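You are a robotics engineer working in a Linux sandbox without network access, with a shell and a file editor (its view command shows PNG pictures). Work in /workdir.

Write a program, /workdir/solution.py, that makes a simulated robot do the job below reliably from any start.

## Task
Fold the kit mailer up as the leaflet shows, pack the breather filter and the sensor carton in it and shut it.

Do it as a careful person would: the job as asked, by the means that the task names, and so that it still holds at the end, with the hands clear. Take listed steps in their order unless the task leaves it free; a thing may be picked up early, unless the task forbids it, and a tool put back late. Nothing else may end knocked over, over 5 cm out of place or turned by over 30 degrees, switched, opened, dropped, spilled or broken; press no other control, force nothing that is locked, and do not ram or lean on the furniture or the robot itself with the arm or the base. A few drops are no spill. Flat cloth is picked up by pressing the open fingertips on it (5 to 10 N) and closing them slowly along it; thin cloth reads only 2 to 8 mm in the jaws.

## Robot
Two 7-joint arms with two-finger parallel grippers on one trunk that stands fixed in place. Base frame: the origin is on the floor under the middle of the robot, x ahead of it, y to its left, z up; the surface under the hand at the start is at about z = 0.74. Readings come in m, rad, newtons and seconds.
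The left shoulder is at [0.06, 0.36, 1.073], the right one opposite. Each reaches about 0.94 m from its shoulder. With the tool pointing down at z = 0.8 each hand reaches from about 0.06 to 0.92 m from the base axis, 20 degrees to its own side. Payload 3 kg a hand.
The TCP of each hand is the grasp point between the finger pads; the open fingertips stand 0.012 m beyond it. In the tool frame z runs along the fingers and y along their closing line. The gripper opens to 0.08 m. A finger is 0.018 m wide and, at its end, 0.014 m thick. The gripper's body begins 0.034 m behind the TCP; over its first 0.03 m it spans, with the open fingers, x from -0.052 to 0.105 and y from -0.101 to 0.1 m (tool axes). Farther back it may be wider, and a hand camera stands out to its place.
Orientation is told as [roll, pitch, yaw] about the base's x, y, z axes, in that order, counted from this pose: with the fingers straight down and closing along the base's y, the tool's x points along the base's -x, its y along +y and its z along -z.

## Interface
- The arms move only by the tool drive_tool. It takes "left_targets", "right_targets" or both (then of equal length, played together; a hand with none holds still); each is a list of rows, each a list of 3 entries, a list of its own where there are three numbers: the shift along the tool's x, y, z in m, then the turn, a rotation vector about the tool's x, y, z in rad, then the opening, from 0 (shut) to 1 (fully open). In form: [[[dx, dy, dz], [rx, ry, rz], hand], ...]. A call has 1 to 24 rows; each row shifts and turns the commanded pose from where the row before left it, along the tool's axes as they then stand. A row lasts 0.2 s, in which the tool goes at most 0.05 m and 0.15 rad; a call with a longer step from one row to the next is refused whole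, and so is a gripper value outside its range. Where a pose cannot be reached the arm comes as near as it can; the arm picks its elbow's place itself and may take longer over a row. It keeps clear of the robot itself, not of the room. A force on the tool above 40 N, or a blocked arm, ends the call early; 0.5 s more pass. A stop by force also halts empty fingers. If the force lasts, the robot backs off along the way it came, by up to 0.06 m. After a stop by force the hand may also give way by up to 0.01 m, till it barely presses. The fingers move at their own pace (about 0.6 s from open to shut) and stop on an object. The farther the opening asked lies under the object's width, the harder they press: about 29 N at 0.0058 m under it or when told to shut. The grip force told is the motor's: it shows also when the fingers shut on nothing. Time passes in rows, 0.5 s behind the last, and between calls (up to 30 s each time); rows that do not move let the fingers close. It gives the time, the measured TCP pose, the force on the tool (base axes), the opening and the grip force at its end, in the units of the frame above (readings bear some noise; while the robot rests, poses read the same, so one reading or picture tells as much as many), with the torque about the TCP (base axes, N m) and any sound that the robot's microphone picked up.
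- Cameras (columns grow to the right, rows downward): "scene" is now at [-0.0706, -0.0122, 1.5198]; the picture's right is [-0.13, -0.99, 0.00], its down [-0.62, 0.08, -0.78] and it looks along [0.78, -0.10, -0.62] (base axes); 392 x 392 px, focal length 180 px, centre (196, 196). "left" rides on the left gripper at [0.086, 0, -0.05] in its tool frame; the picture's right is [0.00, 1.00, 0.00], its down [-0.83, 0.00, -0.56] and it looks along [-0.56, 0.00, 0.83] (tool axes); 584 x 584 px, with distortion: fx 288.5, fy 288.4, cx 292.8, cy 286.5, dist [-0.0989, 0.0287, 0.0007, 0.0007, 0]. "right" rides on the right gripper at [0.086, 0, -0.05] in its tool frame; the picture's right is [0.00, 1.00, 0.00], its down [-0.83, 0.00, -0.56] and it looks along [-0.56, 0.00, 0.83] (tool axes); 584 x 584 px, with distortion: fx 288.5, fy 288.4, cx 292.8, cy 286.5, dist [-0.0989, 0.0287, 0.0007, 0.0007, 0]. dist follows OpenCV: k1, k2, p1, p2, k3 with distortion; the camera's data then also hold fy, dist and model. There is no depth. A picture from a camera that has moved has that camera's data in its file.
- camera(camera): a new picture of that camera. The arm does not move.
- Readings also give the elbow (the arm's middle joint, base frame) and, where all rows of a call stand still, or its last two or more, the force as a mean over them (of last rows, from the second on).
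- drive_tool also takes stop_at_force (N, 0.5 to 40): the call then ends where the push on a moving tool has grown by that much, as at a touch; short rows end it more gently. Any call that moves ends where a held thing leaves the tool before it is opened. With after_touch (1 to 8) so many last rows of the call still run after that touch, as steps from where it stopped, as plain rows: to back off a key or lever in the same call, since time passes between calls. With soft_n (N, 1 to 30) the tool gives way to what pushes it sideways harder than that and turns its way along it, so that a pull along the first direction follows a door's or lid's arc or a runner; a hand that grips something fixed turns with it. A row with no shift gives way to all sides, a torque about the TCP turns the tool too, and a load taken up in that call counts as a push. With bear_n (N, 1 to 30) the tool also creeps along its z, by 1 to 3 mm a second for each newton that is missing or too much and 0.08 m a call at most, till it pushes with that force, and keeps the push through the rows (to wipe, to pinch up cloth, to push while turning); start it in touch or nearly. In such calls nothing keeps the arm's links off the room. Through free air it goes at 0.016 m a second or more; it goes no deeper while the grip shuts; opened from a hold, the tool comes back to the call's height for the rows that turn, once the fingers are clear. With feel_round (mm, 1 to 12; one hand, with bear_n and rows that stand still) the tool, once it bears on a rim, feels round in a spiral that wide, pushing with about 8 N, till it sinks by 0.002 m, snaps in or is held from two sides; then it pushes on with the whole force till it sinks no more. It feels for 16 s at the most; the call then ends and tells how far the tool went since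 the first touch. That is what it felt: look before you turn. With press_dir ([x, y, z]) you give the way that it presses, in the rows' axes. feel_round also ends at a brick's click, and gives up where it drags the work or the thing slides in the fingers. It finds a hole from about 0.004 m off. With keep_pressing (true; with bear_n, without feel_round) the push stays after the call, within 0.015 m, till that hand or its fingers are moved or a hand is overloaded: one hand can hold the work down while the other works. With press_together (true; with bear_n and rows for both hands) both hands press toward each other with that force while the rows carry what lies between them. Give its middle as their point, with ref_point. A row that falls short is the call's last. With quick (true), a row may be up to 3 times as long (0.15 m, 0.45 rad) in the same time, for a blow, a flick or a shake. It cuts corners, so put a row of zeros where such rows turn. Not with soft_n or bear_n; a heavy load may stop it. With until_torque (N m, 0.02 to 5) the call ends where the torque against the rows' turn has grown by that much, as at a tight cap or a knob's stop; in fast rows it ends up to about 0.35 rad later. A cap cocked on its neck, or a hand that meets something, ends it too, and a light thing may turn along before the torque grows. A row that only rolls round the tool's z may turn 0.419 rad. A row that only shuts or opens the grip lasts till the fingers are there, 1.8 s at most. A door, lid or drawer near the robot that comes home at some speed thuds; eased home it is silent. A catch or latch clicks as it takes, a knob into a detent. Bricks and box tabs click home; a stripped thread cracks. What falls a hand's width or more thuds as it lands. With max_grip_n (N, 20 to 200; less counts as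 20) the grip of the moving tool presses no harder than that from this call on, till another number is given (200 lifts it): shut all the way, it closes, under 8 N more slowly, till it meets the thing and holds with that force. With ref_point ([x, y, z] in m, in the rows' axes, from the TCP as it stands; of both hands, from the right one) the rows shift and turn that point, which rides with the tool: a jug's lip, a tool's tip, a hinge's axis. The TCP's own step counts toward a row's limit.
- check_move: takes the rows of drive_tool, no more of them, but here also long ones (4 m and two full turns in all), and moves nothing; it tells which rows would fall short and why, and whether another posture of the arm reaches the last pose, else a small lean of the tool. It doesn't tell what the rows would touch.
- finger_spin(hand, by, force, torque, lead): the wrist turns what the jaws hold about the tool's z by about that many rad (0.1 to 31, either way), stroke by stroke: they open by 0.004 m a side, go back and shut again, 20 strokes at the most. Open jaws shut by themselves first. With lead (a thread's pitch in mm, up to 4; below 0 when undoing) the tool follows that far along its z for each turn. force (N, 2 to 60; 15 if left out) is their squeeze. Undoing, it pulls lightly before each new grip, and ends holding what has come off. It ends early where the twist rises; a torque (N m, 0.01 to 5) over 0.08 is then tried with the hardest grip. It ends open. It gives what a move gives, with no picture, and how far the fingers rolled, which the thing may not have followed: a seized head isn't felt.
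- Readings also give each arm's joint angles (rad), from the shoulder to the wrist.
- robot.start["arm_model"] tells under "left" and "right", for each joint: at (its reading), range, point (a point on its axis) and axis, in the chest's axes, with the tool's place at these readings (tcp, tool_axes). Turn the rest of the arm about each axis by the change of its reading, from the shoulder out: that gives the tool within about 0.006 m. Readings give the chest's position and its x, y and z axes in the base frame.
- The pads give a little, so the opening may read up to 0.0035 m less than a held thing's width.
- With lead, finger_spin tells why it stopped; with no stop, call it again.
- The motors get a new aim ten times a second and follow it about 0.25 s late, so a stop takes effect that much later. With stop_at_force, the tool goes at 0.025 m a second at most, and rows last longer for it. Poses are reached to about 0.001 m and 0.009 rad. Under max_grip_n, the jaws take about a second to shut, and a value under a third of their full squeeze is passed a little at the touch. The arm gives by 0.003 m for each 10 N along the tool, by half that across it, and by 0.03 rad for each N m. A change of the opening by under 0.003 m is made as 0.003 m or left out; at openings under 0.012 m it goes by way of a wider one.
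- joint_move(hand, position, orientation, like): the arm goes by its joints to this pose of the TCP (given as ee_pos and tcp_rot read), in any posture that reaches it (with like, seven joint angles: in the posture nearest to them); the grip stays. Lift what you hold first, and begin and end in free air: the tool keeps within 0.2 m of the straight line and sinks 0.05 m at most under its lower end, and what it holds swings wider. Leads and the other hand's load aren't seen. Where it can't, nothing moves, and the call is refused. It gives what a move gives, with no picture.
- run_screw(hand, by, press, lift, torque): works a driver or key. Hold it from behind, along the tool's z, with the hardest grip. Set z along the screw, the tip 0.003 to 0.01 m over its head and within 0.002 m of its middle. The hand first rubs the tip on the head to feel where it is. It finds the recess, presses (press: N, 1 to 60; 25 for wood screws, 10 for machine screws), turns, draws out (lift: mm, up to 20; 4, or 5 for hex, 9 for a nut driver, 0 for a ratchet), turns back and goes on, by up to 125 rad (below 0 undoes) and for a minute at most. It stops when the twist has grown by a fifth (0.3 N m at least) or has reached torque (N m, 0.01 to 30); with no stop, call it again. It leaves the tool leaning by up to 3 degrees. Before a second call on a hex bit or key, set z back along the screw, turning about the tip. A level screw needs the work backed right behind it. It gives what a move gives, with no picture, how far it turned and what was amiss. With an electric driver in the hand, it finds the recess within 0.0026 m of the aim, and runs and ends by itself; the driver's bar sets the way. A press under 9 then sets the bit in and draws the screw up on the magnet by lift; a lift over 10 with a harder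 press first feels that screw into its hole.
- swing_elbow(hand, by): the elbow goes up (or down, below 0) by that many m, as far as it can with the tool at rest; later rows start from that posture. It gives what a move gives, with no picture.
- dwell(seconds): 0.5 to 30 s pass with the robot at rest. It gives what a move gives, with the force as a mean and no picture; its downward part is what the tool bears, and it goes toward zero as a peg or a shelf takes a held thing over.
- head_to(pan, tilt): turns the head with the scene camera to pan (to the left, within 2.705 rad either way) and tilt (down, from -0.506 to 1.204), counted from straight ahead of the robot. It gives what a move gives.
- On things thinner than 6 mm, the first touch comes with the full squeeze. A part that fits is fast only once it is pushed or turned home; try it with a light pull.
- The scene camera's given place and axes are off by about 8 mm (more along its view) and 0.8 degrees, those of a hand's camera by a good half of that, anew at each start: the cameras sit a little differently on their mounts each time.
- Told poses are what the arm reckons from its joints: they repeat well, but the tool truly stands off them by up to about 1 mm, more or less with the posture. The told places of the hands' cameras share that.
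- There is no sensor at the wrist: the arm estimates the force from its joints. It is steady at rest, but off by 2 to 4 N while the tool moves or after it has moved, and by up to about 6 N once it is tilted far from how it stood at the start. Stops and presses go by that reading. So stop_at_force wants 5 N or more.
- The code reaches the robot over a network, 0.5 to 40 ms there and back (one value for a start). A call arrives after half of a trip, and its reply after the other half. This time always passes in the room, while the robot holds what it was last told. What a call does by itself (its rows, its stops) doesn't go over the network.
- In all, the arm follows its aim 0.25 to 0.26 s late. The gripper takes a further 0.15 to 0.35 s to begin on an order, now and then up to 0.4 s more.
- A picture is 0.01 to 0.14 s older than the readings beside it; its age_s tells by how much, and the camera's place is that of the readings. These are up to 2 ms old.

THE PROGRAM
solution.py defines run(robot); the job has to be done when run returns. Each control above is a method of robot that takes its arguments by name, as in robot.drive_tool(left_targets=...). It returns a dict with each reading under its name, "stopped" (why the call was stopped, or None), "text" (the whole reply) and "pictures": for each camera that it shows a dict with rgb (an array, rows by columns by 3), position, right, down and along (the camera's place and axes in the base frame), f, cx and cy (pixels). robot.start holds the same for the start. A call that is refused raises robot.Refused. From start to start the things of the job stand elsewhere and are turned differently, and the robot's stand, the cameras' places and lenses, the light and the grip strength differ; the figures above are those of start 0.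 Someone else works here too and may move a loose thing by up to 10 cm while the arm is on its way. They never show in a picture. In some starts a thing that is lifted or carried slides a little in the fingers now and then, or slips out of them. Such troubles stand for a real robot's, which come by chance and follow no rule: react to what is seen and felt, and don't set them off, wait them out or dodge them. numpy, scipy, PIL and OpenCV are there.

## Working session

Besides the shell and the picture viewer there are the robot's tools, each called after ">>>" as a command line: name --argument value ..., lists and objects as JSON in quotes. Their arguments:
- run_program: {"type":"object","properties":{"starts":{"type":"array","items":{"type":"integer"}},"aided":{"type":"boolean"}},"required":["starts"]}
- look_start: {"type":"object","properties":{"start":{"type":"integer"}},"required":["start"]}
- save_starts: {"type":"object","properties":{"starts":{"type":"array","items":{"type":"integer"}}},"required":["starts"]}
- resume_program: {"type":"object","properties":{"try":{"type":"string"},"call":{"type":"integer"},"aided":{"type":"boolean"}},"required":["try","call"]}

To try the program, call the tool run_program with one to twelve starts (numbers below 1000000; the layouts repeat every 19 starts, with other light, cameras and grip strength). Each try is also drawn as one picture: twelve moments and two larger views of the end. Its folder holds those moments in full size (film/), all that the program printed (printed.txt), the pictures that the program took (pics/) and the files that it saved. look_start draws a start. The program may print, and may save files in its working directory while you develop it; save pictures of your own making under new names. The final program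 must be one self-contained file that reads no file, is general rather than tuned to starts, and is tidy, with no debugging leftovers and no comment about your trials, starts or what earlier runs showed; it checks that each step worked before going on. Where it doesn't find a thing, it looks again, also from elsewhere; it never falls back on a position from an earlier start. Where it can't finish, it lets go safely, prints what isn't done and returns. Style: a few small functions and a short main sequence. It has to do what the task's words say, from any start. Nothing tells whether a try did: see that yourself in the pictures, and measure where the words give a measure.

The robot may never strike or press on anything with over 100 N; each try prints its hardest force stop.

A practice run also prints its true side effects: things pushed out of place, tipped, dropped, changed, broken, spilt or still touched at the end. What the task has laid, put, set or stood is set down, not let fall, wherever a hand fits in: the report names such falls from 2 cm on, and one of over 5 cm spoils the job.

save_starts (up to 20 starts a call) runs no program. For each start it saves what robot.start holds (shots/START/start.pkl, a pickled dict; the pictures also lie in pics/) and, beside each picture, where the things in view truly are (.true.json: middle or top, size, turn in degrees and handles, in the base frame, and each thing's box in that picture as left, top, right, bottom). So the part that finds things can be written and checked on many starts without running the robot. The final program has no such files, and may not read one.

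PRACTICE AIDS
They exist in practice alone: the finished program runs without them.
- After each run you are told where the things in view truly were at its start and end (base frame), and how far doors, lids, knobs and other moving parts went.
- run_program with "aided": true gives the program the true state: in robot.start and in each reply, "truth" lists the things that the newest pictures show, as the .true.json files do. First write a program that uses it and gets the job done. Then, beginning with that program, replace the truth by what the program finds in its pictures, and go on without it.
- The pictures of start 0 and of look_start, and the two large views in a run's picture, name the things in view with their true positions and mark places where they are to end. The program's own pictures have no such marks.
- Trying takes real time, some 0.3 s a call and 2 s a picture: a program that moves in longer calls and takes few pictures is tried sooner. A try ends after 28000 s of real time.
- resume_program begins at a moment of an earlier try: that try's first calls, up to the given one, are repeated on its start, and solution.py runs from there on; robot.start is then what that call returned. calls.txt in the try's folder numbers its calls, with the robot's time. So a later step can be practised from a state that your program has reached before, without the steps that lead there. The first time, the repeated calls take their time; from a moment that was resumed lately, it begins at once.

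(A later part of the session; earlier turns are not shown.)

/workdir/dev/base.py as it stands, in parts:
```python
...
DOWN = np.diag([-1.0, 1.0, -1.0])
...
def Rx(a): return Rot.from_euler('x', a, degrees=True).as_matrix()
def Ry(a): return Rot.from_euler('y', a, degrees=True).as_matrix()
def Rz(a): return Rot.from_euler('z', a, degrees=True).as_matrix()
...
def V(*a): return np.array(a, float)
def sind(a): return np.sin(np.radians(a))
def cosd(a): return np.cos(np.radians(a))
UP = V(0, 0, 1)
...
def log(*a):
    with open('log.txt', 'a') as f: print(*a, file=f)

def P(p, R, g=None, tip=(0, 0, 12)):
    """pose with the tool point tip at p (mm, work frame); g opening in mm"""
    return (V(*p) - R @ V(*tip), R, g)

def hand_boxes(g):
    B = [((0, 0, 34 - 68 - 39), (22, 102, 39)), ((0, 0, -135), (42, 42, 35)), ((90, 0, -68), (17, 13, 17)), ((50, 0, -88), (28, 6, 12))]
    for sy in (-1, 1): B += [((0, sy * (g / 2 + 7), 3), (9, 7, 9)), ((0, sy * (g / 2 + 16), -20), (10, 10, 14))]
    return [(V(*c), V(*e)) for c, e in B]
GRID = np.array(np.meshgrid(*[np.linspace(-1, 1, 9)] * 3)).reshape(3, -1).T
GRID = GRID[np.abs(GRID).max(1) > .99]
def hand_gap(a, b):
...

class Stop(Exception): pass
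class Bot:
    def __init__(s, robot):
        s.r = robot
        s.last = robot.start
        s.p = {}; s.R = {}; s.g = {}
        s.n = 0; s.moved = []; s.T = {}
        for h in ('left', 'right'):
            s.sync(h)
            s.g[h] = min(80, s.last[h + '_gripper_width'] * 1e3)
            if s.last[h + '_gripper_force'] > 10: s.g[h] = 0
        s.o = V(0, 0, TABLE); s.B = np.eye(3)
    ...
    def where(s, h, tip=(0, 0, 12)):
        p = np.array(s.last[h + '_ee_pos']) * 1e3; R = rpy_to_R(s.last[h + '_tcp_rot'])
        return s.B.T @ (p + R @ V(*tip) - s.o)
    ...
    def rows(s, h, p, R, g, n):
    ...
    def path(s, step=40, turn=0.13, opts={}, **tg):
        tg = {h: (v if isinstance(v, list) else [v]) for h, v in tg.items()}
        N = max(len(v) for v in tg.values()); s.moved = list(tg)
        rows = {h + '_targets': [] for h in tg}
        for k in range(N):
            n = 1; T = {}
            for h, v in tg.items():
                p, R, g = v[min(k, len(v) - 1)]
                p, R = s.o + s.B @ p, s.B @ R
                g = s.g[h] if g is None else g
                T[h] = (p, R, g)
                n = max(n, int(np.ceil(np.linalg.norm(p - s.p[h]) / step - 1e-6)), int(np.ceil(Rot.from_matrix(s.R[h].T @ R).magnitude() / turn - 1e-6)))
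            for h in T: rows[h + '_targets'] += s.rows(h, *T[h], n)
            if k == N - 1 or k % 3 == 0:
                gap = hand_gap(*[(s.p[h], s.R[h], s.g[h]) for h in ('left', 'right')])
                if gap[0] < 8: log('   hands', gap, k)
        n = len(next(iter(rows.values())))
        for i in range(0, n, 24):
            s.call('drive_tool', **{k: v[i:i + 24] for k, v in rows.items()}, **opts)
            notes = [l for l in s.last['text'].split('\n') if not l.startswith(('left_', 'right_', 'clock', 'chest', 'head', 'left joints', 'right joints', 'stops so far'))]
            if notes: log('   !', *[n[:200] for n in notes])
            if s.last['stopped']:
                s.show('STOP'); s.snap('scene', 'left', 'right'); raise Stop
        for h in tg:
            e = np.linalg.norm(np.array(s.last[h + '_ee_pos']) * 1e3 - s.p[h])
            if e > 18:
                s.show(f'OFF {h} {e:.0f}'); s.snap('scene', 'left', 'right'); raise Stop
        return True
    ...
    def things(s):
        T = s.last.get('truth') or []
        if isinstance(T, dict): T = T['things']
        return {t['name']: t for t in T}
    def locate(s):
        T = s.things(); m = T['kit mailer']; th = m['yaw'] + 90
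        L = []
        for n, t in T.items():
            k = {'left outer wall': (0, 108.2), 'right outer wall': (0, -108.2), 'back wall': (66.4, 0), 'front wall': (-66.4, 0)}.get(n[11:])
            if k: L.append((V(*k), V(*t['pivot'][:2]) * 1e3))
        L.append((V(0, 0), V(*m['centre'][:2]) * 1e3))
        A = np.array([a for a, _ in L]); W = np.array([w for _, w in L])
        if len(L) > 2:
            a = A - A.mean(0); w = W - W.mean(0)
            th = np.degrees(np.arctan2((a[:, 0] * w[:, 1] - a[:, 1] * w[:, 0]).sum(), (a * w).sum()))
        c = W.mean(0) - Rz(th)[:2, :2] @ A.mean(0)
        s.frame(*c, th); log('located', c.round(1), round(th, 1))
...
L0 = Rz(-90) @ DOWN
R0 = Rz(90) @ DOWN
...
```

```bash
cd /workdir; cat dev/steps.py; echo ------; cat dev/e10.py; echo ------; cat dev/e11.py; echo ------; cat dev/e12.py; echo; cat mk lg
```

```text
SIDE = {'left': 1, 'right': -1}
OUT = {'left': L0, 'right': R0}
OTHER = {'left': 'right', 'right': 'left'}

def hold(b, h, x, y, R, g, force=18, zc=3.0, side=(0, 0)):
    """press with the lowest corner of the fingers"""
    low = min((R @ V(sx * 9, sy * (g / 2 + 14), 0))[2] for sx in (-1, 1) for sy in (-1, 1))
    b.path(**{h: [P((x, y, 70), R, g), P((x, y, zc + 18 - low), R)]})
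    b.path(step=5, **{h: P((x, y, zc + 4 - low), R)})
    f0 = b.force(h)
    b.path(step=1.2, **{h: P((x, y, zc - low - 0.3 * force), R)})
    for _ in range(2):
        e = b.force(h) - f0 - V(*side, force)
        b.path(step=3, **{h: b.shift(h, np.clip(e * V(.35, .35, .33), -4, 4))})
    b.show('hold', [h])

def lift_off(b, h, dz=60):
    b.path(step=15, **{h: b.shift(h, (0, 0, dz))})

def arc(hinge, out, r, a):
    return V(*hinge, 1.5) + V(*out, 0) * r * cosd(a) + UP * r * sind(a)

def face(R, way, g=0):
    """the fingertips' edge that leads when the hand moves that way"""
    w = R.T @ way
    return V(9 * np.sign(w[0]), 0, 12) if abs(w[0]) > abs(w[1]) else V(0, (14 + g / 2) * np.sign(w[1]), 12)

def edge_lift(b, h, R, hinge, out, r, top, push):
    o3 = V(*out, 0); tip = face(R, -o3)
    at = lambda a, d, z: P(arc(hinge, out, r, a) + o3 * d + UP * (z - 1.5), R, 0, tip)
    b.path(**{h: [at(0, 7, 60), at(0, 7, 15), at(0, 7, 4)]})
    f0 = b.force(h)
    b.path(step=0.7, **{h: at(0, 7, -2)})
    z = -1.5
    d = -push
    b.path(step=2, **{h: [at(0, 7, z), at(0, d, z)]}); b.show('in', [h])
    b.path(step=1.5, **{h: at(0, d, z + 6)}); b.show(f'z{z:.1f}', [h])
    a0 = np.degrees(6 / r)
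    A = np.linspace(a0, top, 16)
    b.path(step=r / 15, **{h: [at(a, d, z) for a in A[:6]]}); b.show('up', [h])
    b.path(step=r / 15, **{h: [at(a, d, z) for a in A[6:]]}); b.show('up', [h])
    b.path(**{h: b.shift(h, o3 * (0.3 * r + 25) + UP * 10)}); b.show('free', [h])

def catch(b, h, R, hinge, out, r, a0=10, depth=20):
    """raise a flap that rests above a0 with the outer pad, and pinch it"""
    o3 = V(*out, 0); s = np.sign(R[:, 1] @ o3)
    pad = lambda p, g: P(p, R, g, (0, s * g / 2, 12))
    start = arc(hinge, out, r + 8, 0)
    b.path(**{h: [pad(start + UP * 70, 50), pad(start + UP * 8, 50)]})
    b.path(step=3, **{h: pad(start + UP * 2, 50)})
    pts = []
    for a in np.arange(a0, 90.1, 5):
        k = max(0, a - 55) / 35
        p = arc(hinge, out, r - 0.5, a) + o3 * 1.5 * sind(a) - UP * (9 + k * (depth - 9))
        pts.append(pad(p, 50 - 40 * k))
    for i in range(0, len(pts), 6):
        b.path(step=8, **{h: pts[i:i + 6]}); b.show('up', [h])
    b.path(step=3, **{h: P(arc(hinge, out, r - depth, 90), R, 0)})
    b.grip(h, 0); b.show('pinched'); log(b.last[h + '_gripper_width'], b.last[h + '_gripper_force'])
    if b.last[h + '_gripper_width'] < 0.001: raise Stop

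def overfold_front(b, h, y):
    R = OUT[h]; s = np.sign(R[0, 1])
    b.grip(h, 30)
    pad = lambda a, g=30: P(arc((-66.4, y), (-1, 0), 48, a) + 1.5 * V(-sind(a), 0, -cosd(a)), R, g, (0, -s * g / 2, 12))
    b.path(step=6, **{h: [pad(a) for a in range(90, 151, 5)]}); b.show('over')
    b.wait(1)
    b.path(step=6, **{h: [pad(a) for a in (153, 156)]}); b.show('over')
    b.wait(4); b.show('over')
    b.path(step=10, **{h: [pad(a) for a in range(150, 70, -10)]}); lift_off(b, h, 80); b.show('free')

def raise_back(b, h, y):
    hinge = (66.4, y); tip = V(9, 0, 12)
    R = lambda a: Ry(np.interp(a, [25, 60, 90, 122], [-8, 0, 0, 30])) @ DOWN
    edge = lambda a: P(arc(hinge, (1, 0), 248, a) - UP * np.interp(a, [8, 12, 30, 45, 90], [28, 28, 18, 12, 10]), R(a), 0, tip)
    on = lambda a, r: P(arc(hinge, (1, 0), r, a) + 1.5 * V(sind(a), 0, -cosd(a)), R(a), 0, tip)
    p, R0_, _ = edge(8)
    b.path(**{h: [(p + V(10, 0, 80), R0_, 0), (p + V(10, 0, 0), R0_, 0), (p, R0_, 0)]})
    for a0 in (15, 40, 65):
        b.path(step=25, **{h: [edge(a) for a in range(a0, a0 + 26, 5)]}); b.show('up')
    b.path(step=25, **{h: [on(a, 238) for a in range(95, 121, 5)]}); b.show('120')
    b.path(step=20, **{h: [on(122, 180), on(124, 120), on(126, 70)]}); b.show('slid')
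    b.path(step=6, **{h: [on(a, 58) for a in range(130, 151, 5)]}); b.show('over')
    b.wait(3); b.show('over')
    b.path(step=10, **{h: [on(a, 58) for a in (145, 135, 125)]})
    b.path(step=30, **{h: [on(122, 120), on(120, 235)] + [on(a, 235) for a in range(110, 74, -10)] + [on(72, 300)]}); b.show('free')

def fold_ear(b, h, back, top=145):
    s = SIDE[h]; k = 1 if back else -1
    def at(e, dz=0):
        d, n = V(-k * sind(e), s * cosd(e), 0), V(k * cosd(e), s * sind(e), 0)
        R = DOWN
        if back:
            turn = np.clip(e, 0, 90); tilt = 25 - 10 * turn / 90
            R = Rz(s * turn) @ Rx(-s * tilt) @ OUT[h]
        reach = 1.5 + 9 * abs(R[:, 0] @ n) + 14 * abs(R[:, 1] @ n)
        rho = np.interp(e, [30, 90], [50, 42])
        return P(V(k * 66.4, s * 105, np.interp(e, [-10, 40], [12 if back else 20, 32]) + dz) + rho * d + reach * n, R, 0)
    e0 = -38
    p, R, _ = at(e0)
    b.path(**{h: [(p + V(0, s * 35, 75), R, 0), (p, R, 0)]})
    b.path(step=10, **{h: [at(e) for e in np.arange(e0, 27, 8)]}); b.show('ear26')
    b.path(step=10, **{h: [at(e) for e in np.arange(34, 91, 8)]}); b.show('ear90')
    b.path(step=8, **{h: [at(e) for e in np.linspace(95, top, 8)]}); b.show('ear'); b.wait(1.5)
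    b.path(step=15, **{h: [at(e) for e in np.linspace(top, 70, 6)] + [at(70, 45)]}); b.show('ear free')

def pinch_front(b, h, y):
    R = OUT[h]
    b.path(**{h: [P((-66.4, y, 110), R, 40), P((-66.4, y, 40), R, 40)]})
    b.grip(h, 20); b.grip(h, 0); b.show('pinched', [h]); log(b.last[h + '_gripper_width'])
    f0 = b.force(h)
    b.path(step=1.5, **{h: b.shift(h, (0, 0, -4))}); b.show('down', [h])

def roll_side(b, h, x=0):
    s = SIDE[h]; out = (0, s); o3 = V(0, s, 0); hinge = (x, s * 108.2)
    edge_lift(b, h, DOWN, hinge, out, 129.8, 55, 7)
    lead = lambda p, g: P(p, DOWN, g, face(DOWN, -o3, g))
    edge = lambda a: lead(arc(hinge, out, 128, a) - UP * np.interp(a, [12, 55, 90], [18, 12, 20]), 0)
    p = edge(12)
    b.path(**{h: [(p[0] + o3 * 12 + UP * 60, DOWN, 0), (p[0] + o3 * 12, DOWN, 0), p]})
    for a0 in (12, 38, 64):
        b.path(step=12, **{h: [edge(a) for a in np.linspace(a0, a0 + 26, 6)[1:]]}); b.show('up')
    top = V(*hinge, 64.5)
    over = lambda t: lead(top + np.interp(t, [0, 90], [45, 62]) * V(0, -s * sind(t), cosd(t)) + 1.5 * V(0, s * cosd(t), sind(t)), 0)
    for t0 in (0, 45):
        b.path(step=8, **{h: [over(t) for t in np.linspace(t0, t0 + 45, 7)[1:]]}); b.show('over')
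    b.snap(h, 'scene')
------
def main(b):
    b.snap('scene'); b.locate()
    RH = Ry(38) @ DOWN
    b.path(right=P((35, -50, 120), RH, 80), left=P((-150, 120, 150), L0, 0))
    hold(b, 'right', 25, -5, RH, 80, 26, side=(3, 0)); b.snap('scene')
    edge_lift(b, 'left', L0, (-66.4, 45), (-1, 0), 63, 56, 10)
    catch(b, 'left', L0, (-65.4, 55), (-1, 0), 63)
    b.path(step=15, right=[b.shift('right', (5, 0, 14)), b.shift('right', (50, -40, 50))]); b.path(right=P((100, -250, 150), RH, 80))
    b.snap('scene'); b.locate()
    grip = b.cmd('left')
    b.path(left=b.shift('left', (0, 0, 4)))
    b.frame(450, 55, 0)
    b.path(step=20, turn=0.06, left=(grip[0] + V(0, 0, 4), grip[1], 0))
    b.path(left=grip); b.snap('scene'); b.show('carried')
    hold(b, 'right', 110, -20, RH, 80, 25); b.snap('scene')
    overfold_front(b, 'left', 55)
    lift_off(b, 'right', 30)
    RS = Rx(15) @ R0
    b.path(left=P((100, 200, 180), DOWN, 0), right=P((20, -190, 120), RS, 80)); b.snap('scene'); b.locate()
    hold(b, 'right', 0, -192, RS, 80, 25); b.snap('scene')
    RL = Ry(-10) @ DOWN
    b.path(left=P((300, -30, 100), RL, 0))
    edge_lift(b, 'left', RL, (66.4, -60), (1, 0), 249.1, 45, 4.5)
    b.snap('scene')
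    raise_back(b, 'left', -60)
    b.snap('scene')
------
def main(b):
    RH = Ry(38) @ DOWN
    b.frame(533.4, 50.2, -2.9)
    grip = b.cmd('left')
    b.path(left=b.shift('left', (0, 0, 4)))
    b.frame(450, 55, 0)
    b.path(step=20, turn=0.06, left=(grip[0] + V(0, 0, 4), grip[1], 0))
    b.path(step=0.8, left=grip); b.snap('scene'); b.show('carried')
    hold(b, 'right', 110, -20, RH, 80, 25); b.snap('scene')
    overfold_front(b, 'left', 55)
    lift_off(b, 'right', 30)
    RS = Rx(15) @ R0
    b.path(left=P((100, 200, 180), DOWN, 0), right=P((20, -190, 120), RS, 80)); b.snap('scene'); b.locate()
    hold(b, 'right', 0, -192, RS, 80, 25); b.snap('scene')
    RL = Ry(-10) @ DOWN
    b.path(left=P((300, -30, 100), RL, 0))
    edge_lift(b, 'left', RL, (66.4, -60), (1, 0), 249.1, 45, 4.5)
    b.snap('scene')
    raise_back(b, 'left', -60)
    b.snap('scene')
------
def main(b):
    b.frame(448, 54, -0.5)
    RL = Ry(-4) @ L0
    b.path(left=P((300, -30, 100), RL, 0))
    for k in range(2):
        edge_lift(b, 'left', RL, (66.4, -50), (1, 0), 249.1, 55, 7)
        if b.things()['kit mailer back wall']['now'] > 5: break
    b.snap('scene')
    raise_back(b, 'left', -50)
    b.path(left=P((100, 250, 270), DOWN, 0)); b.path(left=P((-80, 250, 150), DOWN, 0))
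    lift_off(b, 'right', 110); b.sync('right'); b.snap('scene'); b.locate()
    pinch_front(b, 'right', -70); b.snap('scene')
    fold_ear(b, 'left', False)
    b.path(left=P((-20, 240, 130), L0, 0))
    fold_ear(b, 'left', True)
    b.path(left=P((-20, 240, 130), DOWN, 0)); b.snap('scene'); b.show('free')

#!/bin/bash
cd /workdir; cat dev/base.py dev/steps.py dev/$1.py > solution.py; python3 -c "import ast;ast.parse(open('solution.py').read())"
#!/bin/bash
cd /workdir; for D in $(ls -d runs/* | tail -${1:-1}); do echo $D; cat $D/log.txt | cut -c1-${2:-220}; grep -A12 Traceback $D/printed.txt; done
```

View /workdir/start0/pics/000_scene.png

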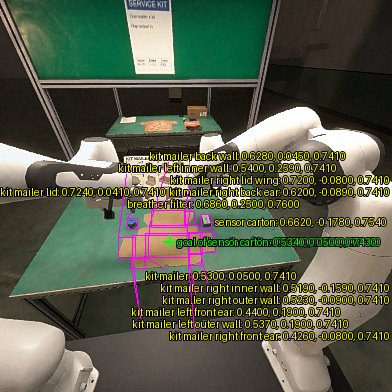

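```bash
cd /workdir; ls runs | tail -8; ls runs/037_start0 runs/037_start0/pics; ./lg 1; cat shots/0/pics/*scene*.true.json | head -c 6000; ls pics
```

```text
030_start15
031_start0
032_start0
033_start0
034_start0
035_start0
036_start0
037_start0
runs/037_start0:
calls.txt
film
film.png
log.txt
pics
printed.txt
solution.py

runs/037_start0/pics:
067_scene.json
067_scene.png
088_scene.json
088_scene.png
106_scene.json
106_scene.png
111_scene.json
111_scene.png
126_scene.json
126_scene.png
127_left.json
127_left.png
128_right.json
128_right.png
runs/037_start0
4/83s in fw=88 rfe=-17 | [-1. -0.  2.] 0 t0 | l [328.2 -47.5   1.7] F[9. 1. 1.]
5/84s z-1.5  | [-1. -0.  2.] 0 t0 | l [327.9 -47.    6. ] F[8. 3. 0.]
6/86s up bw=9 lid=12 tf=4 | [-2. -0.  2.] 0 t0 | l [312.7 -47.2  83. ] F[8. 2. 1.]
7/89s up lid=5 | [-2. -0.  3.] 0 t0 | l [217.  -50.1 203.1] F[ 0.  0. -0.]
8/90s free fw=88 lid=5 rfe=-17 | [-2. -0.  3.] 0 t0 | l [316.6 -49.8 214.1] F[-0. -1. -1.]
11/96s in  | [-2. -0.  3.] 0 t0 | l [327.6 -48.6   1.5] F[10. -0.  2.]
12/97s z-1.5  | [-3. -0.  3.] 2 t0 | l [326.9 -47.5   5.2] F[8. 2. 0.]
13/99s up bw=7 lid=17 | [-3. -0.  2.] 2 t0 | l [310.6 -49.7  80.4] F[ 2.  1. -1.]
14/102s up bw=5 lid=6 | [-3. -0.  2.] 2 t0 | l [217.5 -49.9 202.6] F[ 0.  1. -1.]
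15/103s free bw=5 fw=88 lid=6 rfe=-17 | [-3. -0.  2.] 2 t0 | l [317.  -49.3 213.1] F[ 0. -0. -0.]
18/108s up bw=22 lid=21 tf=2 | [-3. -0.  2.] 2 t0 | l [267.4 -50.  148. ] F[ 2. -0. -0.]
19/110s up bw=41 lid=29 tf=4 | [-3. -0.  2.] 2 t0 | l [181.8 -50.4 214.8] F[ 2. -1. -0.]
20/112s up bw=66 | [-3. -0.  2.] 2 t0 | l [ 76.9 -50.3 237.7] F[ 2.  0. -1.]
21/114s 120 bw=99 lfe=-17 lid=27 | [-3. -0.  2.] 2 t0 | l [-42.3 -50.9 202.7] F[ 1. -2. -1.]
22/116s slid bw=122 lid=15 | [-3. -0.  1.] 2 t0 | l [ 36.7 -50.8  54.1] F[ 0. -0.  4.]
23/118s over bw=140 lbe=-5 lid=13 rbe=-5 | [-3. -0.  1.] 2 t0 | l [ 32.2 -50.5  32.9] F[ 5. -1. 15.]
24/122s over bw=144 lbe=-18 rbe=-18 | [-3. -0.  1.] 2 t0 | l [ 29.5 -50.7  29.5] F[ 3. -3.  9.]
26/127s free bw=81 fw=88 lid=14 rbe=-4 rfe=-17 | [-3. -0.  2.] 2 t0 | l [170.8 -50.2 285.6] F[ 1. -0. -1.]
located [445.3  54.3] 0.3
33/139s pinched bw=79 fw=90 | [-0. 21.  2.] -0 t0 | r [-66.8 -70.9  40.3] F[-0. -0.  0.]
0.0027
34/140s down  | [-0. 21.  2.] -0 t0 | r [-66.5 -70.9  40.2] F[-2. -3. 12.]
37/145s ear26 lbe=-4 lfe=-2 | [11. 16.  2.] -5 t0 | l [-57.8 156.5  26.8] F[-2.  1. -2.]
38/147s ear90 bw=76 lfe=-10 | [ 25. -10.   2.] -17 t0 | l [-20.3 130.8  30.9] F[ 6. 31.  1.]
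   hands (6, (0, 1)) 7
39/149s ear bw=74 | [31. -9.  2.] -20 t0 | l [-27.4  81.5  31.1] F[-1.  4.  2.]
   hands (6, (0, 1)) 0
41/153s ear free bw=73 fw=90 lbe=-4 lfe=-7 rbe=-4 rfe=-17 row=4 | [22.  7.  9.] -13 t4 | l [-29.7 136.6  74.4] F[-3. -2. -3.]
44/161s ear26 bw=17 lfe=-11 llw=26 | [-1. 20.  2.] -0 t0 | l [ 60.3 156.2  25.7] F[ 1.  0. -2.]
45/165s ear90  | [-0. 20.  2.] -0 t0 | l [ 26.5 120.1  31.4] F[-0.  0. -0.]
   hands (6, (0, 1)) 7
   ! stopped in row 7 (left hand): the arm was blocked (arm near the other arm); the commanded pose is now the measured one
46/167s STOP  | [-0. 20.  2.] -0 t0 | l [23.8 94.  32.1] F[-1.  1. -1.]
{"time_s": 0.0, "things": [{"name": "kit mailer", "centre": [0.53, 0.05, 0.741], "size": [0.216, 0.133, 0.003], "yaw": -93.0, "tilt": 0, "foot_top_z": [0.74, 0.743], "box": [145, 233, 189, 257]}, {"name": "breather filter", "centre": [0.686, 0.25, 0.76], "size": [0.048, 0.048, 0.04], "yaw": 163.0, "tilt": 0, "foot_top_z": [0.74, 0.78], "box": [127, 218, 137, 229]}, {"name": "kit mailer inside", "top": [0.534, 0.05, 0.743], "size": [0.172, 0.106], "yaw": -93.0}, {"name": "sensor carton", "centre": [0.662, -0.178, 0.754], "size": [0.08, 0.045, 0.028], "yaw": 0.0, "tilt": 0, "foot_top_z": [0.74, 0.768], "box": [201, 214, 211, 228]}, {"name": "kit mailer right back ear", "centre": [0.62, -0.089, 0.741], "handles": [[0.615, -0.114, 0.741]], "moves": "turns", "axis": [-1.0, 0.05, 0.0], "pivot": [0.623, -0.059, 0.741], "now": 0.0, "shut_open": [90.0, 0.0], "box": [187, 225, 198, 233]}, {"name": "kit mailer right inner wall", "centre": [0.519, -0.159, 0.741], "handles": [[0.518, -0.182, 0.741]], "moves": "turns", "axis": [-1.0, 0.05, 0.0], "pivot": [0.521, -0.128, 0.741], "now": 0.0, "shut_open": [90.0, 0.0], "box": [200, 232, 215, 252]}, {"name":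 "kit mailer right wall top", "centre": [0.521, -0.124, 0.741], "moves": "turns", "axis": [-1.0, 0.05, 0.0], "pivot": [0.521, -0.121, 0.741], "now": 0.0, "shut_open": [90.0, 0.0]}, {"name": "kit mailer right lid wing", "centre": [0.72, -0.08, 0.741], "handles": [[0.733, -0.103, 0.741]], "moves": "turns", "axis": [-1.0, 0.05, 0.0], "pivot": [0.718, -0.056, 0.741], "now": 0.0, "shut_open": [90.0, 0.0], "box": [184, 211, 194, 225]}, {"name": "kit mailer right outer wall", "centre": [0.523, -0.09, 0.741], "moves": "turns", "axis": [-1.0, 0.05, 0.0], "pivot": [0.524, -0.058, 0.741], "now": 0.0, "shut_open": [90.0, 0.0], "box": [188, 232, 202, 254]}, {"name": "kit mailer left front ear", "centre": [0.44, 0.19, 0.741], "handles": [[0.445, 0.214, 0.741]], "moves": "turns", "axis": [1.0, -0.05, 0.0], "pivot": [0.436, 0.16, 0.741], "now": -0.0, "shut_open": [90.0, 0.0], "box": [131, 257, 145, 268]}, {"name": "kit mailer left outer wall", "centre": [0.537, 0.19, 0.741], "moves": "turns", "axis": [1.0, -0.05, 0.0], "pivot": [0.535, 0.158, 0.741], "now": 0.0, "shut_open": [90.0, 0.0], "box": [132, 235, 148, 258]}, {"name": "kit mailer left wall top", "centre": [0.538, 0.225, 0.741], "moves": "turns", "axis": [1.0, -0.05, 0.0], "pivot": [0.538, 0.221, 0.741], "now": 0.0, "shut_open": [90.0, 0.0]}, {"name": "kit mailer left inner wall", "centre": [0.54, 0.259, 0.741], "handles": [[0.541, 0.282, 0.741]], "moves": "turns", "axis": [1.0, -0.05, 0.0], "pivot": [0.538, 0.228, 0.741], "now": 0.0, "shut_open": [90.0, 0.0], "box": [118, 237, 135, 258]}, {"name": "kit mailer back wall", "centre": [0.628, 0.045, 0.741], "moves": "turns", "axis": [-0.05, -1.0, 0.0], "pivot": [0.596, 0.047, 0.741], "now": -0.0, "shut_open": [90.0, 0.0], "box": [149, 225, 187, 235]}, {"name": "kit mailer right front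 ear", "centre": [0.426, -0.08, 0.741], "handles": [[0.429, -0.104, 0.741]], "moves": "turns", "axis": [-1.0, 0.05, 0.0], "pivot": [0.426, -0.05, 0.741], "now": -0.0, "shut_open": [90.0, 0.0], "box": [188, 253, 201, 265]}, {"name": "kit mailer lid", "centre": [0.724, 0.041, 0.741], "moves": "turns", "axis": [-0.05, -1.0, 0.0], "pivot": [0.659, 0.044, 0.741], "now": -0.0, "shut_open": [90.0, 0.0], "box": [151, 210, 185, 227]}]}
```

```bash
cd /workdir; cat > dev/model.py <<'EOF'

def mirrored(poly): return poly + [(x, -y) for x, y in poly[::-1]]
def blank():
    """name: parent, a point of the crease, the way the panel leads from it, outline; as the blank lies flat"""
    T = {'floor': (None, (0, 0), (1, 0), mirrored([(-66.4, 108.2), (66.4, 108.2)])),
         'fw': ('floor', (-66.4, 0), (-1, 0), mirrored([(-66.4, 105), (-129.4, 105)])),
         'bw': ('floor', (66.4, 0), (1, 0), mirrored([(66.4, 105), (129.4, 105)])),
         'lid': ('bw', (129.4, 0), (1, 0), mirrored([(129.4, 97), (259, 97)])),
         'tf': ('lid', (259, 0), (1, 0), mirrored([(259, 92), (296, 92), (310, 86), (315.5, 72)]))}
    for n, s in (('l', 1), ('r', -1)):
        def add(name, parent, y, poly): T[n + name] = (parent, (0, s * y), (0, s), [(a, s * c) for a, c in poly])
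        for name, parent, k in (('fe', 'fw', -1), ('be', 'bw', 1)):
            add(name, parent, 105, [(k * a, c) for a, c in ((68, 105), (68, 166), (111, 166), (125, 140), (127, 105))])
        add('ow', 'floor', 108.2, [(-66, 108.2), (-66, 171.2), (66, 171.2), (66, 108.2)])
        add('wt', n + 'ow', 171.2, [(-66, 171.2), (-62, 178.2), (62, 178.2), (66, 171.2)])
        add('iw', n + 'wt', 178.2, [(-62, 178.2), (-59.5, 238), (59.5, 238), (62, 178.2)])
        add('lw', 'lid', 97, [(131, 97), (137, 115), (155, 135), (185, 150), (233, 150), (250, 97)])
    return T
BLANK = blank()

def placed(name, pts, A):
    """where points of a panel, given as the blank lies flat, are when the creases stand at angles A"""
    pts = np.array(pts, float)
    if pts.shape[-1] == 2: pts = np.concatenate([pts, np.full(pts.shape[:-1] + (1,), 1.5)], -1)
    while name != 'floor':
        parent, at, out, _ = BLANK[name]
        at = V(*at, 1.5)
        pts = (pts - at) @ Rot.from_rotvec(np.cross(V(*out, 0), UP) * np.radians(A.get(name, 0))).as_matrix().T + at
        name = parent
    return pts

def _samples(poly):
    c = np.array(poly, np.float32); lo, hi = c.min(0), c.max(0)
    pts = [(x, y) for x in np.arange(lo[0], hi[0], 8) for y in np.arange(lo[1], hi[1], 8) if cv2.pointPolygonTest(c, (float(x), float(y)), False) >= 0]
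    for a, d in zip(c, np.roll(c, -1, 0)): pts += list(np.linspace(a, d, 2 + int(np.linalg.norm(d - a) / 4)))
    return np.array(pts)
SAMPLES = {n: _samples(v[3]) for n, v in BLANK.items()}
PARTS = ['body', 'link', 'cam', 'bracket', 'pad-', 'finger-', 'pad+', 'finger+']
def card_gaps(pose, A, parts=range(8), cloud=None):
    p, R, g = pose; out = {}
    cloud = cloud or {n: placed(n, v, A) for n, v in SAMPLES.items()}
    B = hand_boxes(g)
    for n, pts in cloud.items():
        q = (pts - p) @ R
        for i in parts:
            c, e = B[i]
            d = np.abs(q - c) - e
            if i == 1: d = np.c_[np.hypot(q[:, 0], q[:, 1]) - 42, d[:, 2]]
            out[PARTS[i], n] = (np.linalg.norm(np.maximum(d, 0), axis=1) + np.minimum(d.max(1), 0)).min() - 1.5
    return out
EOF
python3 - <<'EOF'
import re
s=open('/workdir/dev/base.py').read()
s=s.replace("""            for h in T: rows[h + '_targets'] += s.rows(h, *T[h], n)
""","""            for h in T:
                a, Ra = s.p[h], s.R[h]
                rows[h + '_targets'] += s.rows(h, *T[h], n)
                rv = Rot.from_matrix(Ra.T @ s.R[h]).as_rotvec(); m = 1 + int(max(np.linalg.norm(s.p[h] - a) / 20, np.linalg.norm(rv) / 0.15))
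                for f in np.arange(1, m + 1) / m:
                    G = card_gaps((s.B.T @ (a + f * (s.p[h] - a) - s.o), s.B.T @ Ra @ Rot.from_rotvec(rv * f).as_matrix(), s.g[h]), None, range(4), cloud)
                    for key, d in G.items():
                        if d < near.get((h[0],) + key, (2,))[0]: near[(h[0],) + key] = (d, k)
""")
s=s.replace("""        rows = {h + '_targets': [] for h in tg}
""","""        rows = {h + '_targets': [] for h in tg}
        A = s.angles(); cloud = {n: placed(n, v, A) for n, v in SAMPLES.items()}; near = {}
""")
s=s.replace("""        n = len(next(iter(rows.values())))
""","""        if near and s.warn: log('   near', *[f"{k[0]}.{k[1]}/{k[2]} {d:.0f}@{i}" for k, (d, i) in near.items()])
        n = len(next(iter(rows.values())))
""")
s=s.replace("s.n = 0; s.moved = []; s.T = {}","s.n = 0; s.moved = []; s.T = {}; s.A = {}; s.warn = True")
s=s.replace("""    def locate(s):
""","""    def angles(s):
        s.A.update({short(n): t['now'] for n, t in s.things().items() if 'now' in t}); return s.A
    def locate(s):
""")
s=s.replace("class Stop(Exception): pass","def short(n): return ''.join(w[0] for w in n.split()[2:]) if n != 'kit mailer lid' else 'lid'\nclass Stop(Exception): pass")
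open('/workdir/dev/base.py','w').write(s)
EOF
sed -i 's#cat dev/base.py dev/steps.py#cat dev/base.py dev/model.py dev/steps.py#' mk; cat mk; sed -n 60,85p runs/037_start0/calls.txt | cut -c1-150
```

```text
#!/bin/bash
cd /workdir; cat dev/base.py dev/model.py dev/steps.py dev/$1.py > solution.py; python3 -c "import ast;ast.parse(open('solution.py').read())"
60 91.7 s drive_tool
61 94.0 s drive_tool
62 96.1 s drive_tool
63 97.4 s drive_tool
64 99.1 s drive_tool
65 101.7 s drive_tool
66 102.9 s drive_tool
67 102.9 s camera
68 106.6 s drive_tool
69 108.5 s drive_tool
70 110.3 s drive_tool
71 112.0 s drive_tool
72 113.9 s drive_tool
73 116.4 s drive_tool
74 118.3 s drive_tool
75 121.8 s dwell
76 123.3 s drive_tool
77 127.4 s drive_tool
78 130.3 s drive_tool
79 132.7 s drive_tool
80 134.8 s drive_tool
81 134.9 s camera
82 136.7 s drive_tool
83 137.8 s drive_tool
84 138.9 s drive_tool
85 140.1 s drive_tool
```

View /workdir/runs/037_start0/film.png

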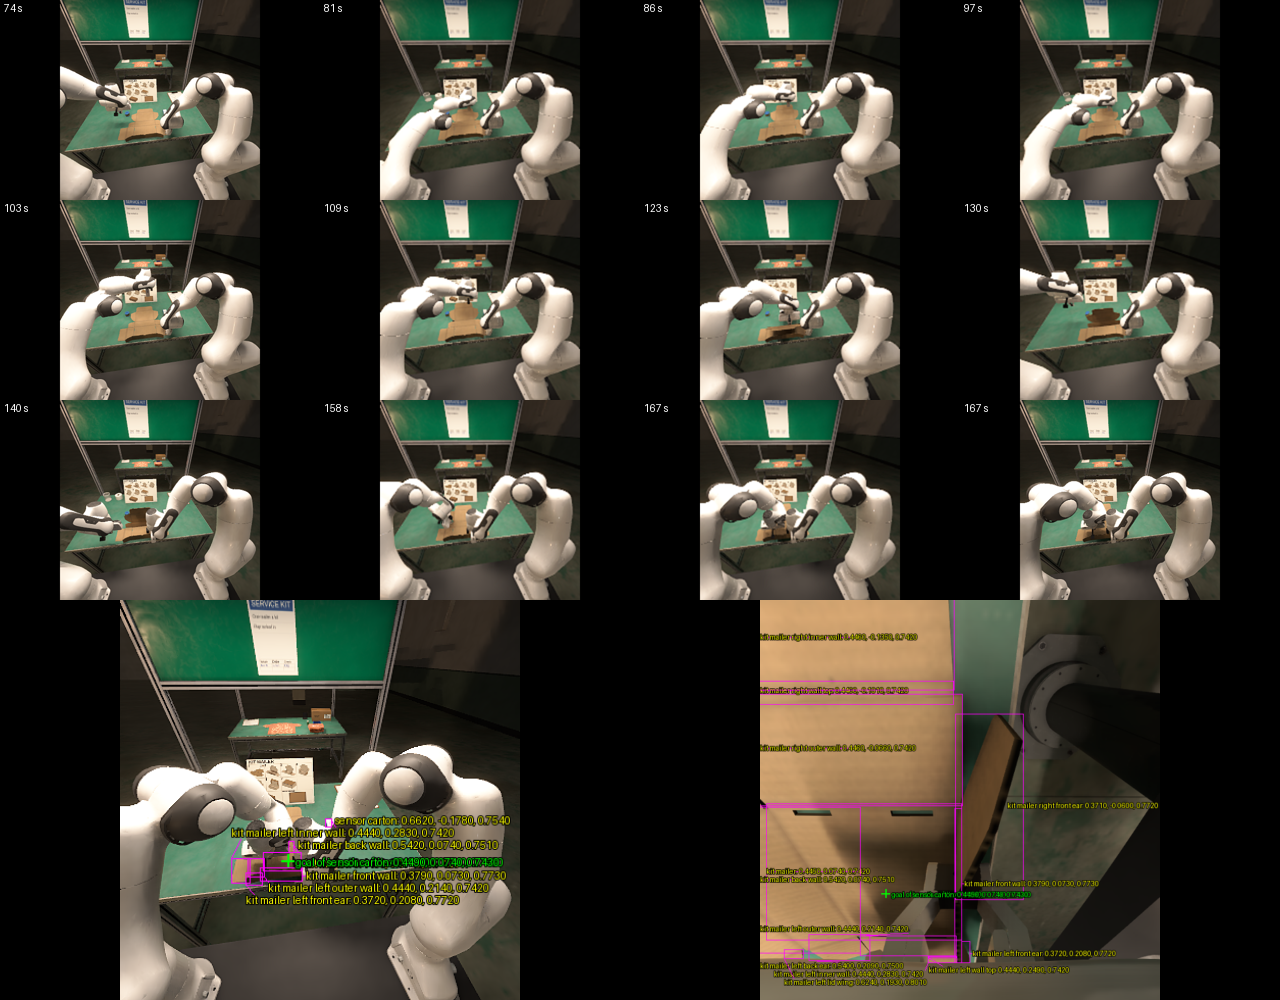

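```bash
cd /workdir; cat > dev/off.py <<'EOF'
exec(open('/workdir/dev/base.py').read()); exec(open('/workdir/dev/model.py').read())
def table_gap(pose):
    p,R,g=pose
    return min(((GRID*e+c)@R.T+p)[:,2].min() for c,e in hand_boxes(g)[:4])
def report(pose,A,other=None,parts=range(8),k=3,skip=()):
    G=card_gaps(pose,A,parts)
    G={k_:v for k_,v in G.items() if not (k_[1] in skip and k_[0][:3] in('pad','fin'))}
    top=sorted(G.items(),key=lambda kv:kv[1])[:k]
    s=' '.join(f'{a}/{n}={d:.0f}' for (a,n),d in top)+f' table={table_gap(pose):.0f}'
    if other: s+=f' hand={hand_gap(pose,other)[0]} wrist={np.linalg.norm((pose[0]-pose[1][:,2]*250)-(other[0]-other[1][:,2]*250)):.0f}'
    return s
EOF
cat > /tmp/t1.py <<'EOF'
exec(open('/workdir/dev/off.py').read())
hold=P((-66.4,-75,43),Rx(20)@R0,3)
A0=dict(fw=90,bw=84,lid=14,tf=2)
print(report(hold,A0,skip=('fw',)))
def at(e,back,R,rho,z,s=1):
    k=1 if back else -1
    d, n = V(-k * sind(e), s * cosd(e), 0), V(k * cosd(e), s * sind(e), 0)
    reach = 1.5 + 9 * abs(R[:, 0] @ n) + 14 * abs(R[:, 1] @ n)
    return P(V(k * 66.4, s * 105, z) + rho * d + reach * n, R, 0)
print('front')
for e in (-30,0,30,60,90,120,140,160):
    p=at(e,False,Rx(-15)@DOWN,45,30)
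    print(e,p[0].round(),report(p,{**A0,'lfe':e},hold,skip=('lfe',)))
print('back')
for e in (-30,-15,0,15,30,45,60,75,90,120,140,160):
    best=None
    for turn in range(0,136,15):
      for tx in (0,10,20,30,40):
        for ty in (0,10,20,30):
          R=Rx(-tx)@Ry(-ty)@Rz(turn)@L0
          p=at(e,True,R,45,np.interp(e,[-10,40],[20,30]))
          G=card_gaps(p,{**A0,'lbe':e,'lfe':90},range(4))
          sc=min(min(G.values()),table_gap(p)-5)
          if best is None or sc>best[0]: best=(sc,turn,tx,ty,p)
    print(e,np.round(best[:4]),report(best[4],{**A0,'lbe':e,'lfe':90},hold,skip=('lbe',)))
EOF
time python3 /tmp/t1.py
```

```text
finger+/rfe=12 finger-/rfe=12 pad+/rfe=14 table=66
front
-30 [-103.  139.   42.] body/lfe=16 body/fw=24 finger-/fw=27 table=48 hand=120 wrist=370
0 [-77. 153.  42.] body/lfe=18 body/fw=23 finger-/fw=23 table=48 hand=134 wrist=383
30 [-58. 155.  42.] body/lfe=20 body/fw=23 pad+/low=23 table=48 hand=136 wrist=385
60 [-36. 146.  42.] body/lfe=21 body/fw=22 pad+/low=23 table=48 hand=126 wrist=377
90 [-21. 123.  42.] body/lfe=19 pad+/low=23 body/fw=27 table=48 hand=104 wrist=355
120 [-19. 101.  42.] body/lfe=17 pad+/floor=24 pad+/low=24 table=48 hand=82 wrist=334
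140 [-24.  85.  42.] body/lfe=14 body/fw=20 pad+/floor=24 table=48 hand=65 wrist=317
160 [-37.  71.  42.] body/fw=6 body/lfe=7 finger-/fw=18 table=48 hand=52 wrist=302
back
-30 [11.  0. 30.  0.] body/llw=11 body/lbe=12 link/llw=17 table=21 hand=210 wrist=465
-15 [14.  0. 30.  0.] body/lbe=14 pad-/low=19 body/llw=19 table=21 hand=219 wrist=470
0 [16.  0. 30.  0.] pad-/low=15 body/lbe=16 pad-/lwt=19 table=23 hand=224 wrist=471
15 [19.  0. 30.  0.] pad-/low=18 pad+/low=18 body/lbe=19 table=26 hand=226 wrist=471
30 [21.  0. 30.  0.] pad+/low=21 pad-/low=21 link/llw=21 table=29 hand=224 wrist=467
45 [23. 45. 30. 10.] pad+/low=20 pad+/lwt=21 pad-/low=23 table=31 hand=160 wrist=448
60 [22. 90. 20. 20.] pad+/low=19 body/lbe=22 body/lid=23 table=29 hand=130 wrist=393
75 [24. 90. 20. 20.] finger-/lfe=19 pad+/low=20 body/lfe=24 table=29 hand=120 wrist=383
90 [18. 60. 30. 10.] finger-/lfe=8 pad-/lfe=13 body/lfe=18 table=24 hand=126 wrist=418
120 [16. 75. 20. 10.] finger-/lfe=10 pad-/lfe=11 pad+/lfe=11 table=38 hand=85 wrist=352
140 [12. 90.  0. 10.] cam/fw=12 link/lid=14 finger+/lfe=15 table=71 hand=50 wrist=250
160 [ 3. 60. 40. 20.] cam/lfe=3 body/lwt=5 body/liw=5 table=8 hand=85 wrist=396
real	0m8.643s
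user	0m8.672s
sys	0m0.056s
```

```bash
cat > /tmp/t2.py <<'EOF'
import numpy as np
from scipy.optimize import fsolve
def M(th,k): return k*np.radians(np.where(th<15,th,0.35*th+9.75))
def solve(L,K,fdir,zs):
    x=np.array([3.]*len(L)+[1.])
    for z in zs:
        def eq(x):
            th=x[:-1];c=np.radians(np.cumsum(th))
            seg=np.c_[np.cos(c),np.sin(c)]*np.array(L)[:,None]
            r=np.cumsum(seg[::-1],0)[::-1]
            f=x[-1]*np.array([-1,fdir])
            return np.r_[(r[:,0]*f[1]-r[:,1]*f[0])/1e3-M(th,np.array(K)),(c[-1]-np.radians(z))]
        x=fsolve(eq,x)
        th=x[:-1];c=np.radians(np.cumsum(th));e=(np.c_[np.cos(c),np.sin(c)]*np.array(L)[:,None]).sum(0)
        print(z,th.round(),'N',x[-1].round(1),'edge',e.round(1),'r',np.hypot(*e).round(1),'a',np.degrees(np.arctan2(e[1],e[0])).round(1))
for t in (0.3,0.6):
    print('side',t);solve([63,7,60],[.18,.18,.17],t,[5,10,20,30,45,60,75,90,105,120])
for t in (0.3,0.6,1.0):
    print('back',t);solve([63,129.6,56.5],[.29,.27,.255],t,[5,10,20,30,45,60,75,90])
EOF
python3 /tmp/t2.py
```

```text
side 0.3
5 [2. 1. 1.] N 0.2 edge [129.7   8.4] r 130.0 a 3.7
10 [5. 3. 3.] N 0.3 edge [128.8  16.5] r 129.9 a 7.3
20 [9. 5. 5.] N 0.4 edge [125.3  32.5] r 129.5 a 14.5
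30 [14.  8.  8.] N 0.5 edge [119.6  47.6] r 128.8 a 21.7
45 [24. 11. 10.] N 0.6 edge [105.7  72.2] r 128.0 a 34.3
60 [35. 13. 12.] N 0.6 edge [86.  93.7] r 127.2 a 47.5
75 [47. 14. 14.] N 0.6 edge [ 61.6 110.4] r 126.4 a 60.8
90 [59. 17. 15.] N 0.7 edge [ 34.5 120.6] r 125.4 a 74.0
105 [70. 19. 16.] N 0.9 edge [  6.1 124.2] r 124.3 a 87.2
120 [83. 20. 16.] N 1.1 edge [-24.3 121.3] r 123.8 a 101.3
side 0.6
5 [2. 1. 1.] N 0.1 edge [129.7   8.4] r 130.0 a 3.7
10 [5. 3. 3.] N 0.2 edge [128.8  16.7] r 129.9 a 7.4
20 [10.  5.  5.] N 0.3 edge [125.3  32.8] r 129.5 a 14.7
30 [14.  8.  8.] N 0.4 edge [119.5  48.2] r 128.8 a 22.0
45 [25. 10. 10.] N 0.4 edge [105.2  73.1] r 128.1 a 34.8
60 [37. 12. 11.] N 0.5 edge [85.3 94.7] r 127.4 a 48.0
75 [48. 14. 13.] N 0.6 edge [ 60.6 111.3] r 126.7 a 61.4
90 [61. 15. 14.] N 0.7 edge [ 32.2 121.9] r 126.1 a 75.2
105 [74. 17. 14.] N 0.9 edge [  2.  125.4] r 125.5 a 89.1
120 [89. 17. 14.] N 1.2 edge [-30.7 121.7] r 125.5 a 104.2
back 0.3
5 [2. 2. 1.] N 0.1 edge [248.5  17.4] r 249.1 a 4.0
10 [5. 4. 1.] N 0.2 edge [246.5  34.6] r 249.0 a 8.0
20 [9. 8. 3.] N 0.3 edge [239.   68.1] r 248.5 a 15.9
30 [14. 12.  4.] N 0.4 edge [226.6 100.1] r 247.8 a 23.8
45 [24. 16.  5.] N 0.4 edge [197.1 148.4] r 246.7 a 37.0
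60 [32. 23.  6.] N 0.4 edge [157.7 187.1] r 244.7 a 49.9
75 [40. 29.  6.] N 0.5 edge [110.3 215.6] r 242.2 a 62.9
90 [49. 35.  7.] N 0.5 edge [ 57.2 232.4] r 239.3 a 76.2
back 0.6
5 [2. 2. 1.] N 0.1 edge [248.5  17.4] r 249.1 a 4.0
10 [5. 4. 1.] N 0.1 edge [246.5  34.7] r 249.0 a 8.0
20 [9. 8. 3.] N 0.2 edge [238.9  68.5] r 248.5 a 16.0
30 [14. 12.  4.] N 0.3 edge [226.4 100.6] r 247.8 a 24.0
45 [24. 16.  5.] N 0.3 edge [196.6 149.3] r 246.9 a 37.2
60 [33. 22.  6.] N 0.4 edge [156.8 188.2] r 244.9 a 50.2
75 [41. 28.  6.] N 0.4 edge [108.9 216.8] r 242.6 a 63.3
90 [50. 33.  7.] N 0.5 edge [ 55.2 233.7] r 240.1 a 76.7
back 1.0
5 [2. 2. 1.] N 0.0 edge [248.5  17.4] r 249.1 a 4.0
10 [5. 4. 1.] N 0.1 edge [246.5  34.8] r 249.0 a 8.0
20 [10.  8.  3.] N 0.2 edge [238.9  68.6] r 248.5 a 16.0
30 [14. 12.  4.] N 0.2 edge [226.3 101. ] r 247.8 a 24.0
45 [25. 15.  5.] N 0.3 edge [196.1 150.1] r 247.0 a 37.4
60 [33. 21.  5.] N 0.3 edge [156.1 189.1] r 245.2 a 50.5
75 [42. 27.  6.] N 0.4 edge [107.6 218. ] r 243.1 a 63.7
90 [52. 32.  6.] N 0.5 edge [ 52.8 235. ] r 240.9 a 77.3
```

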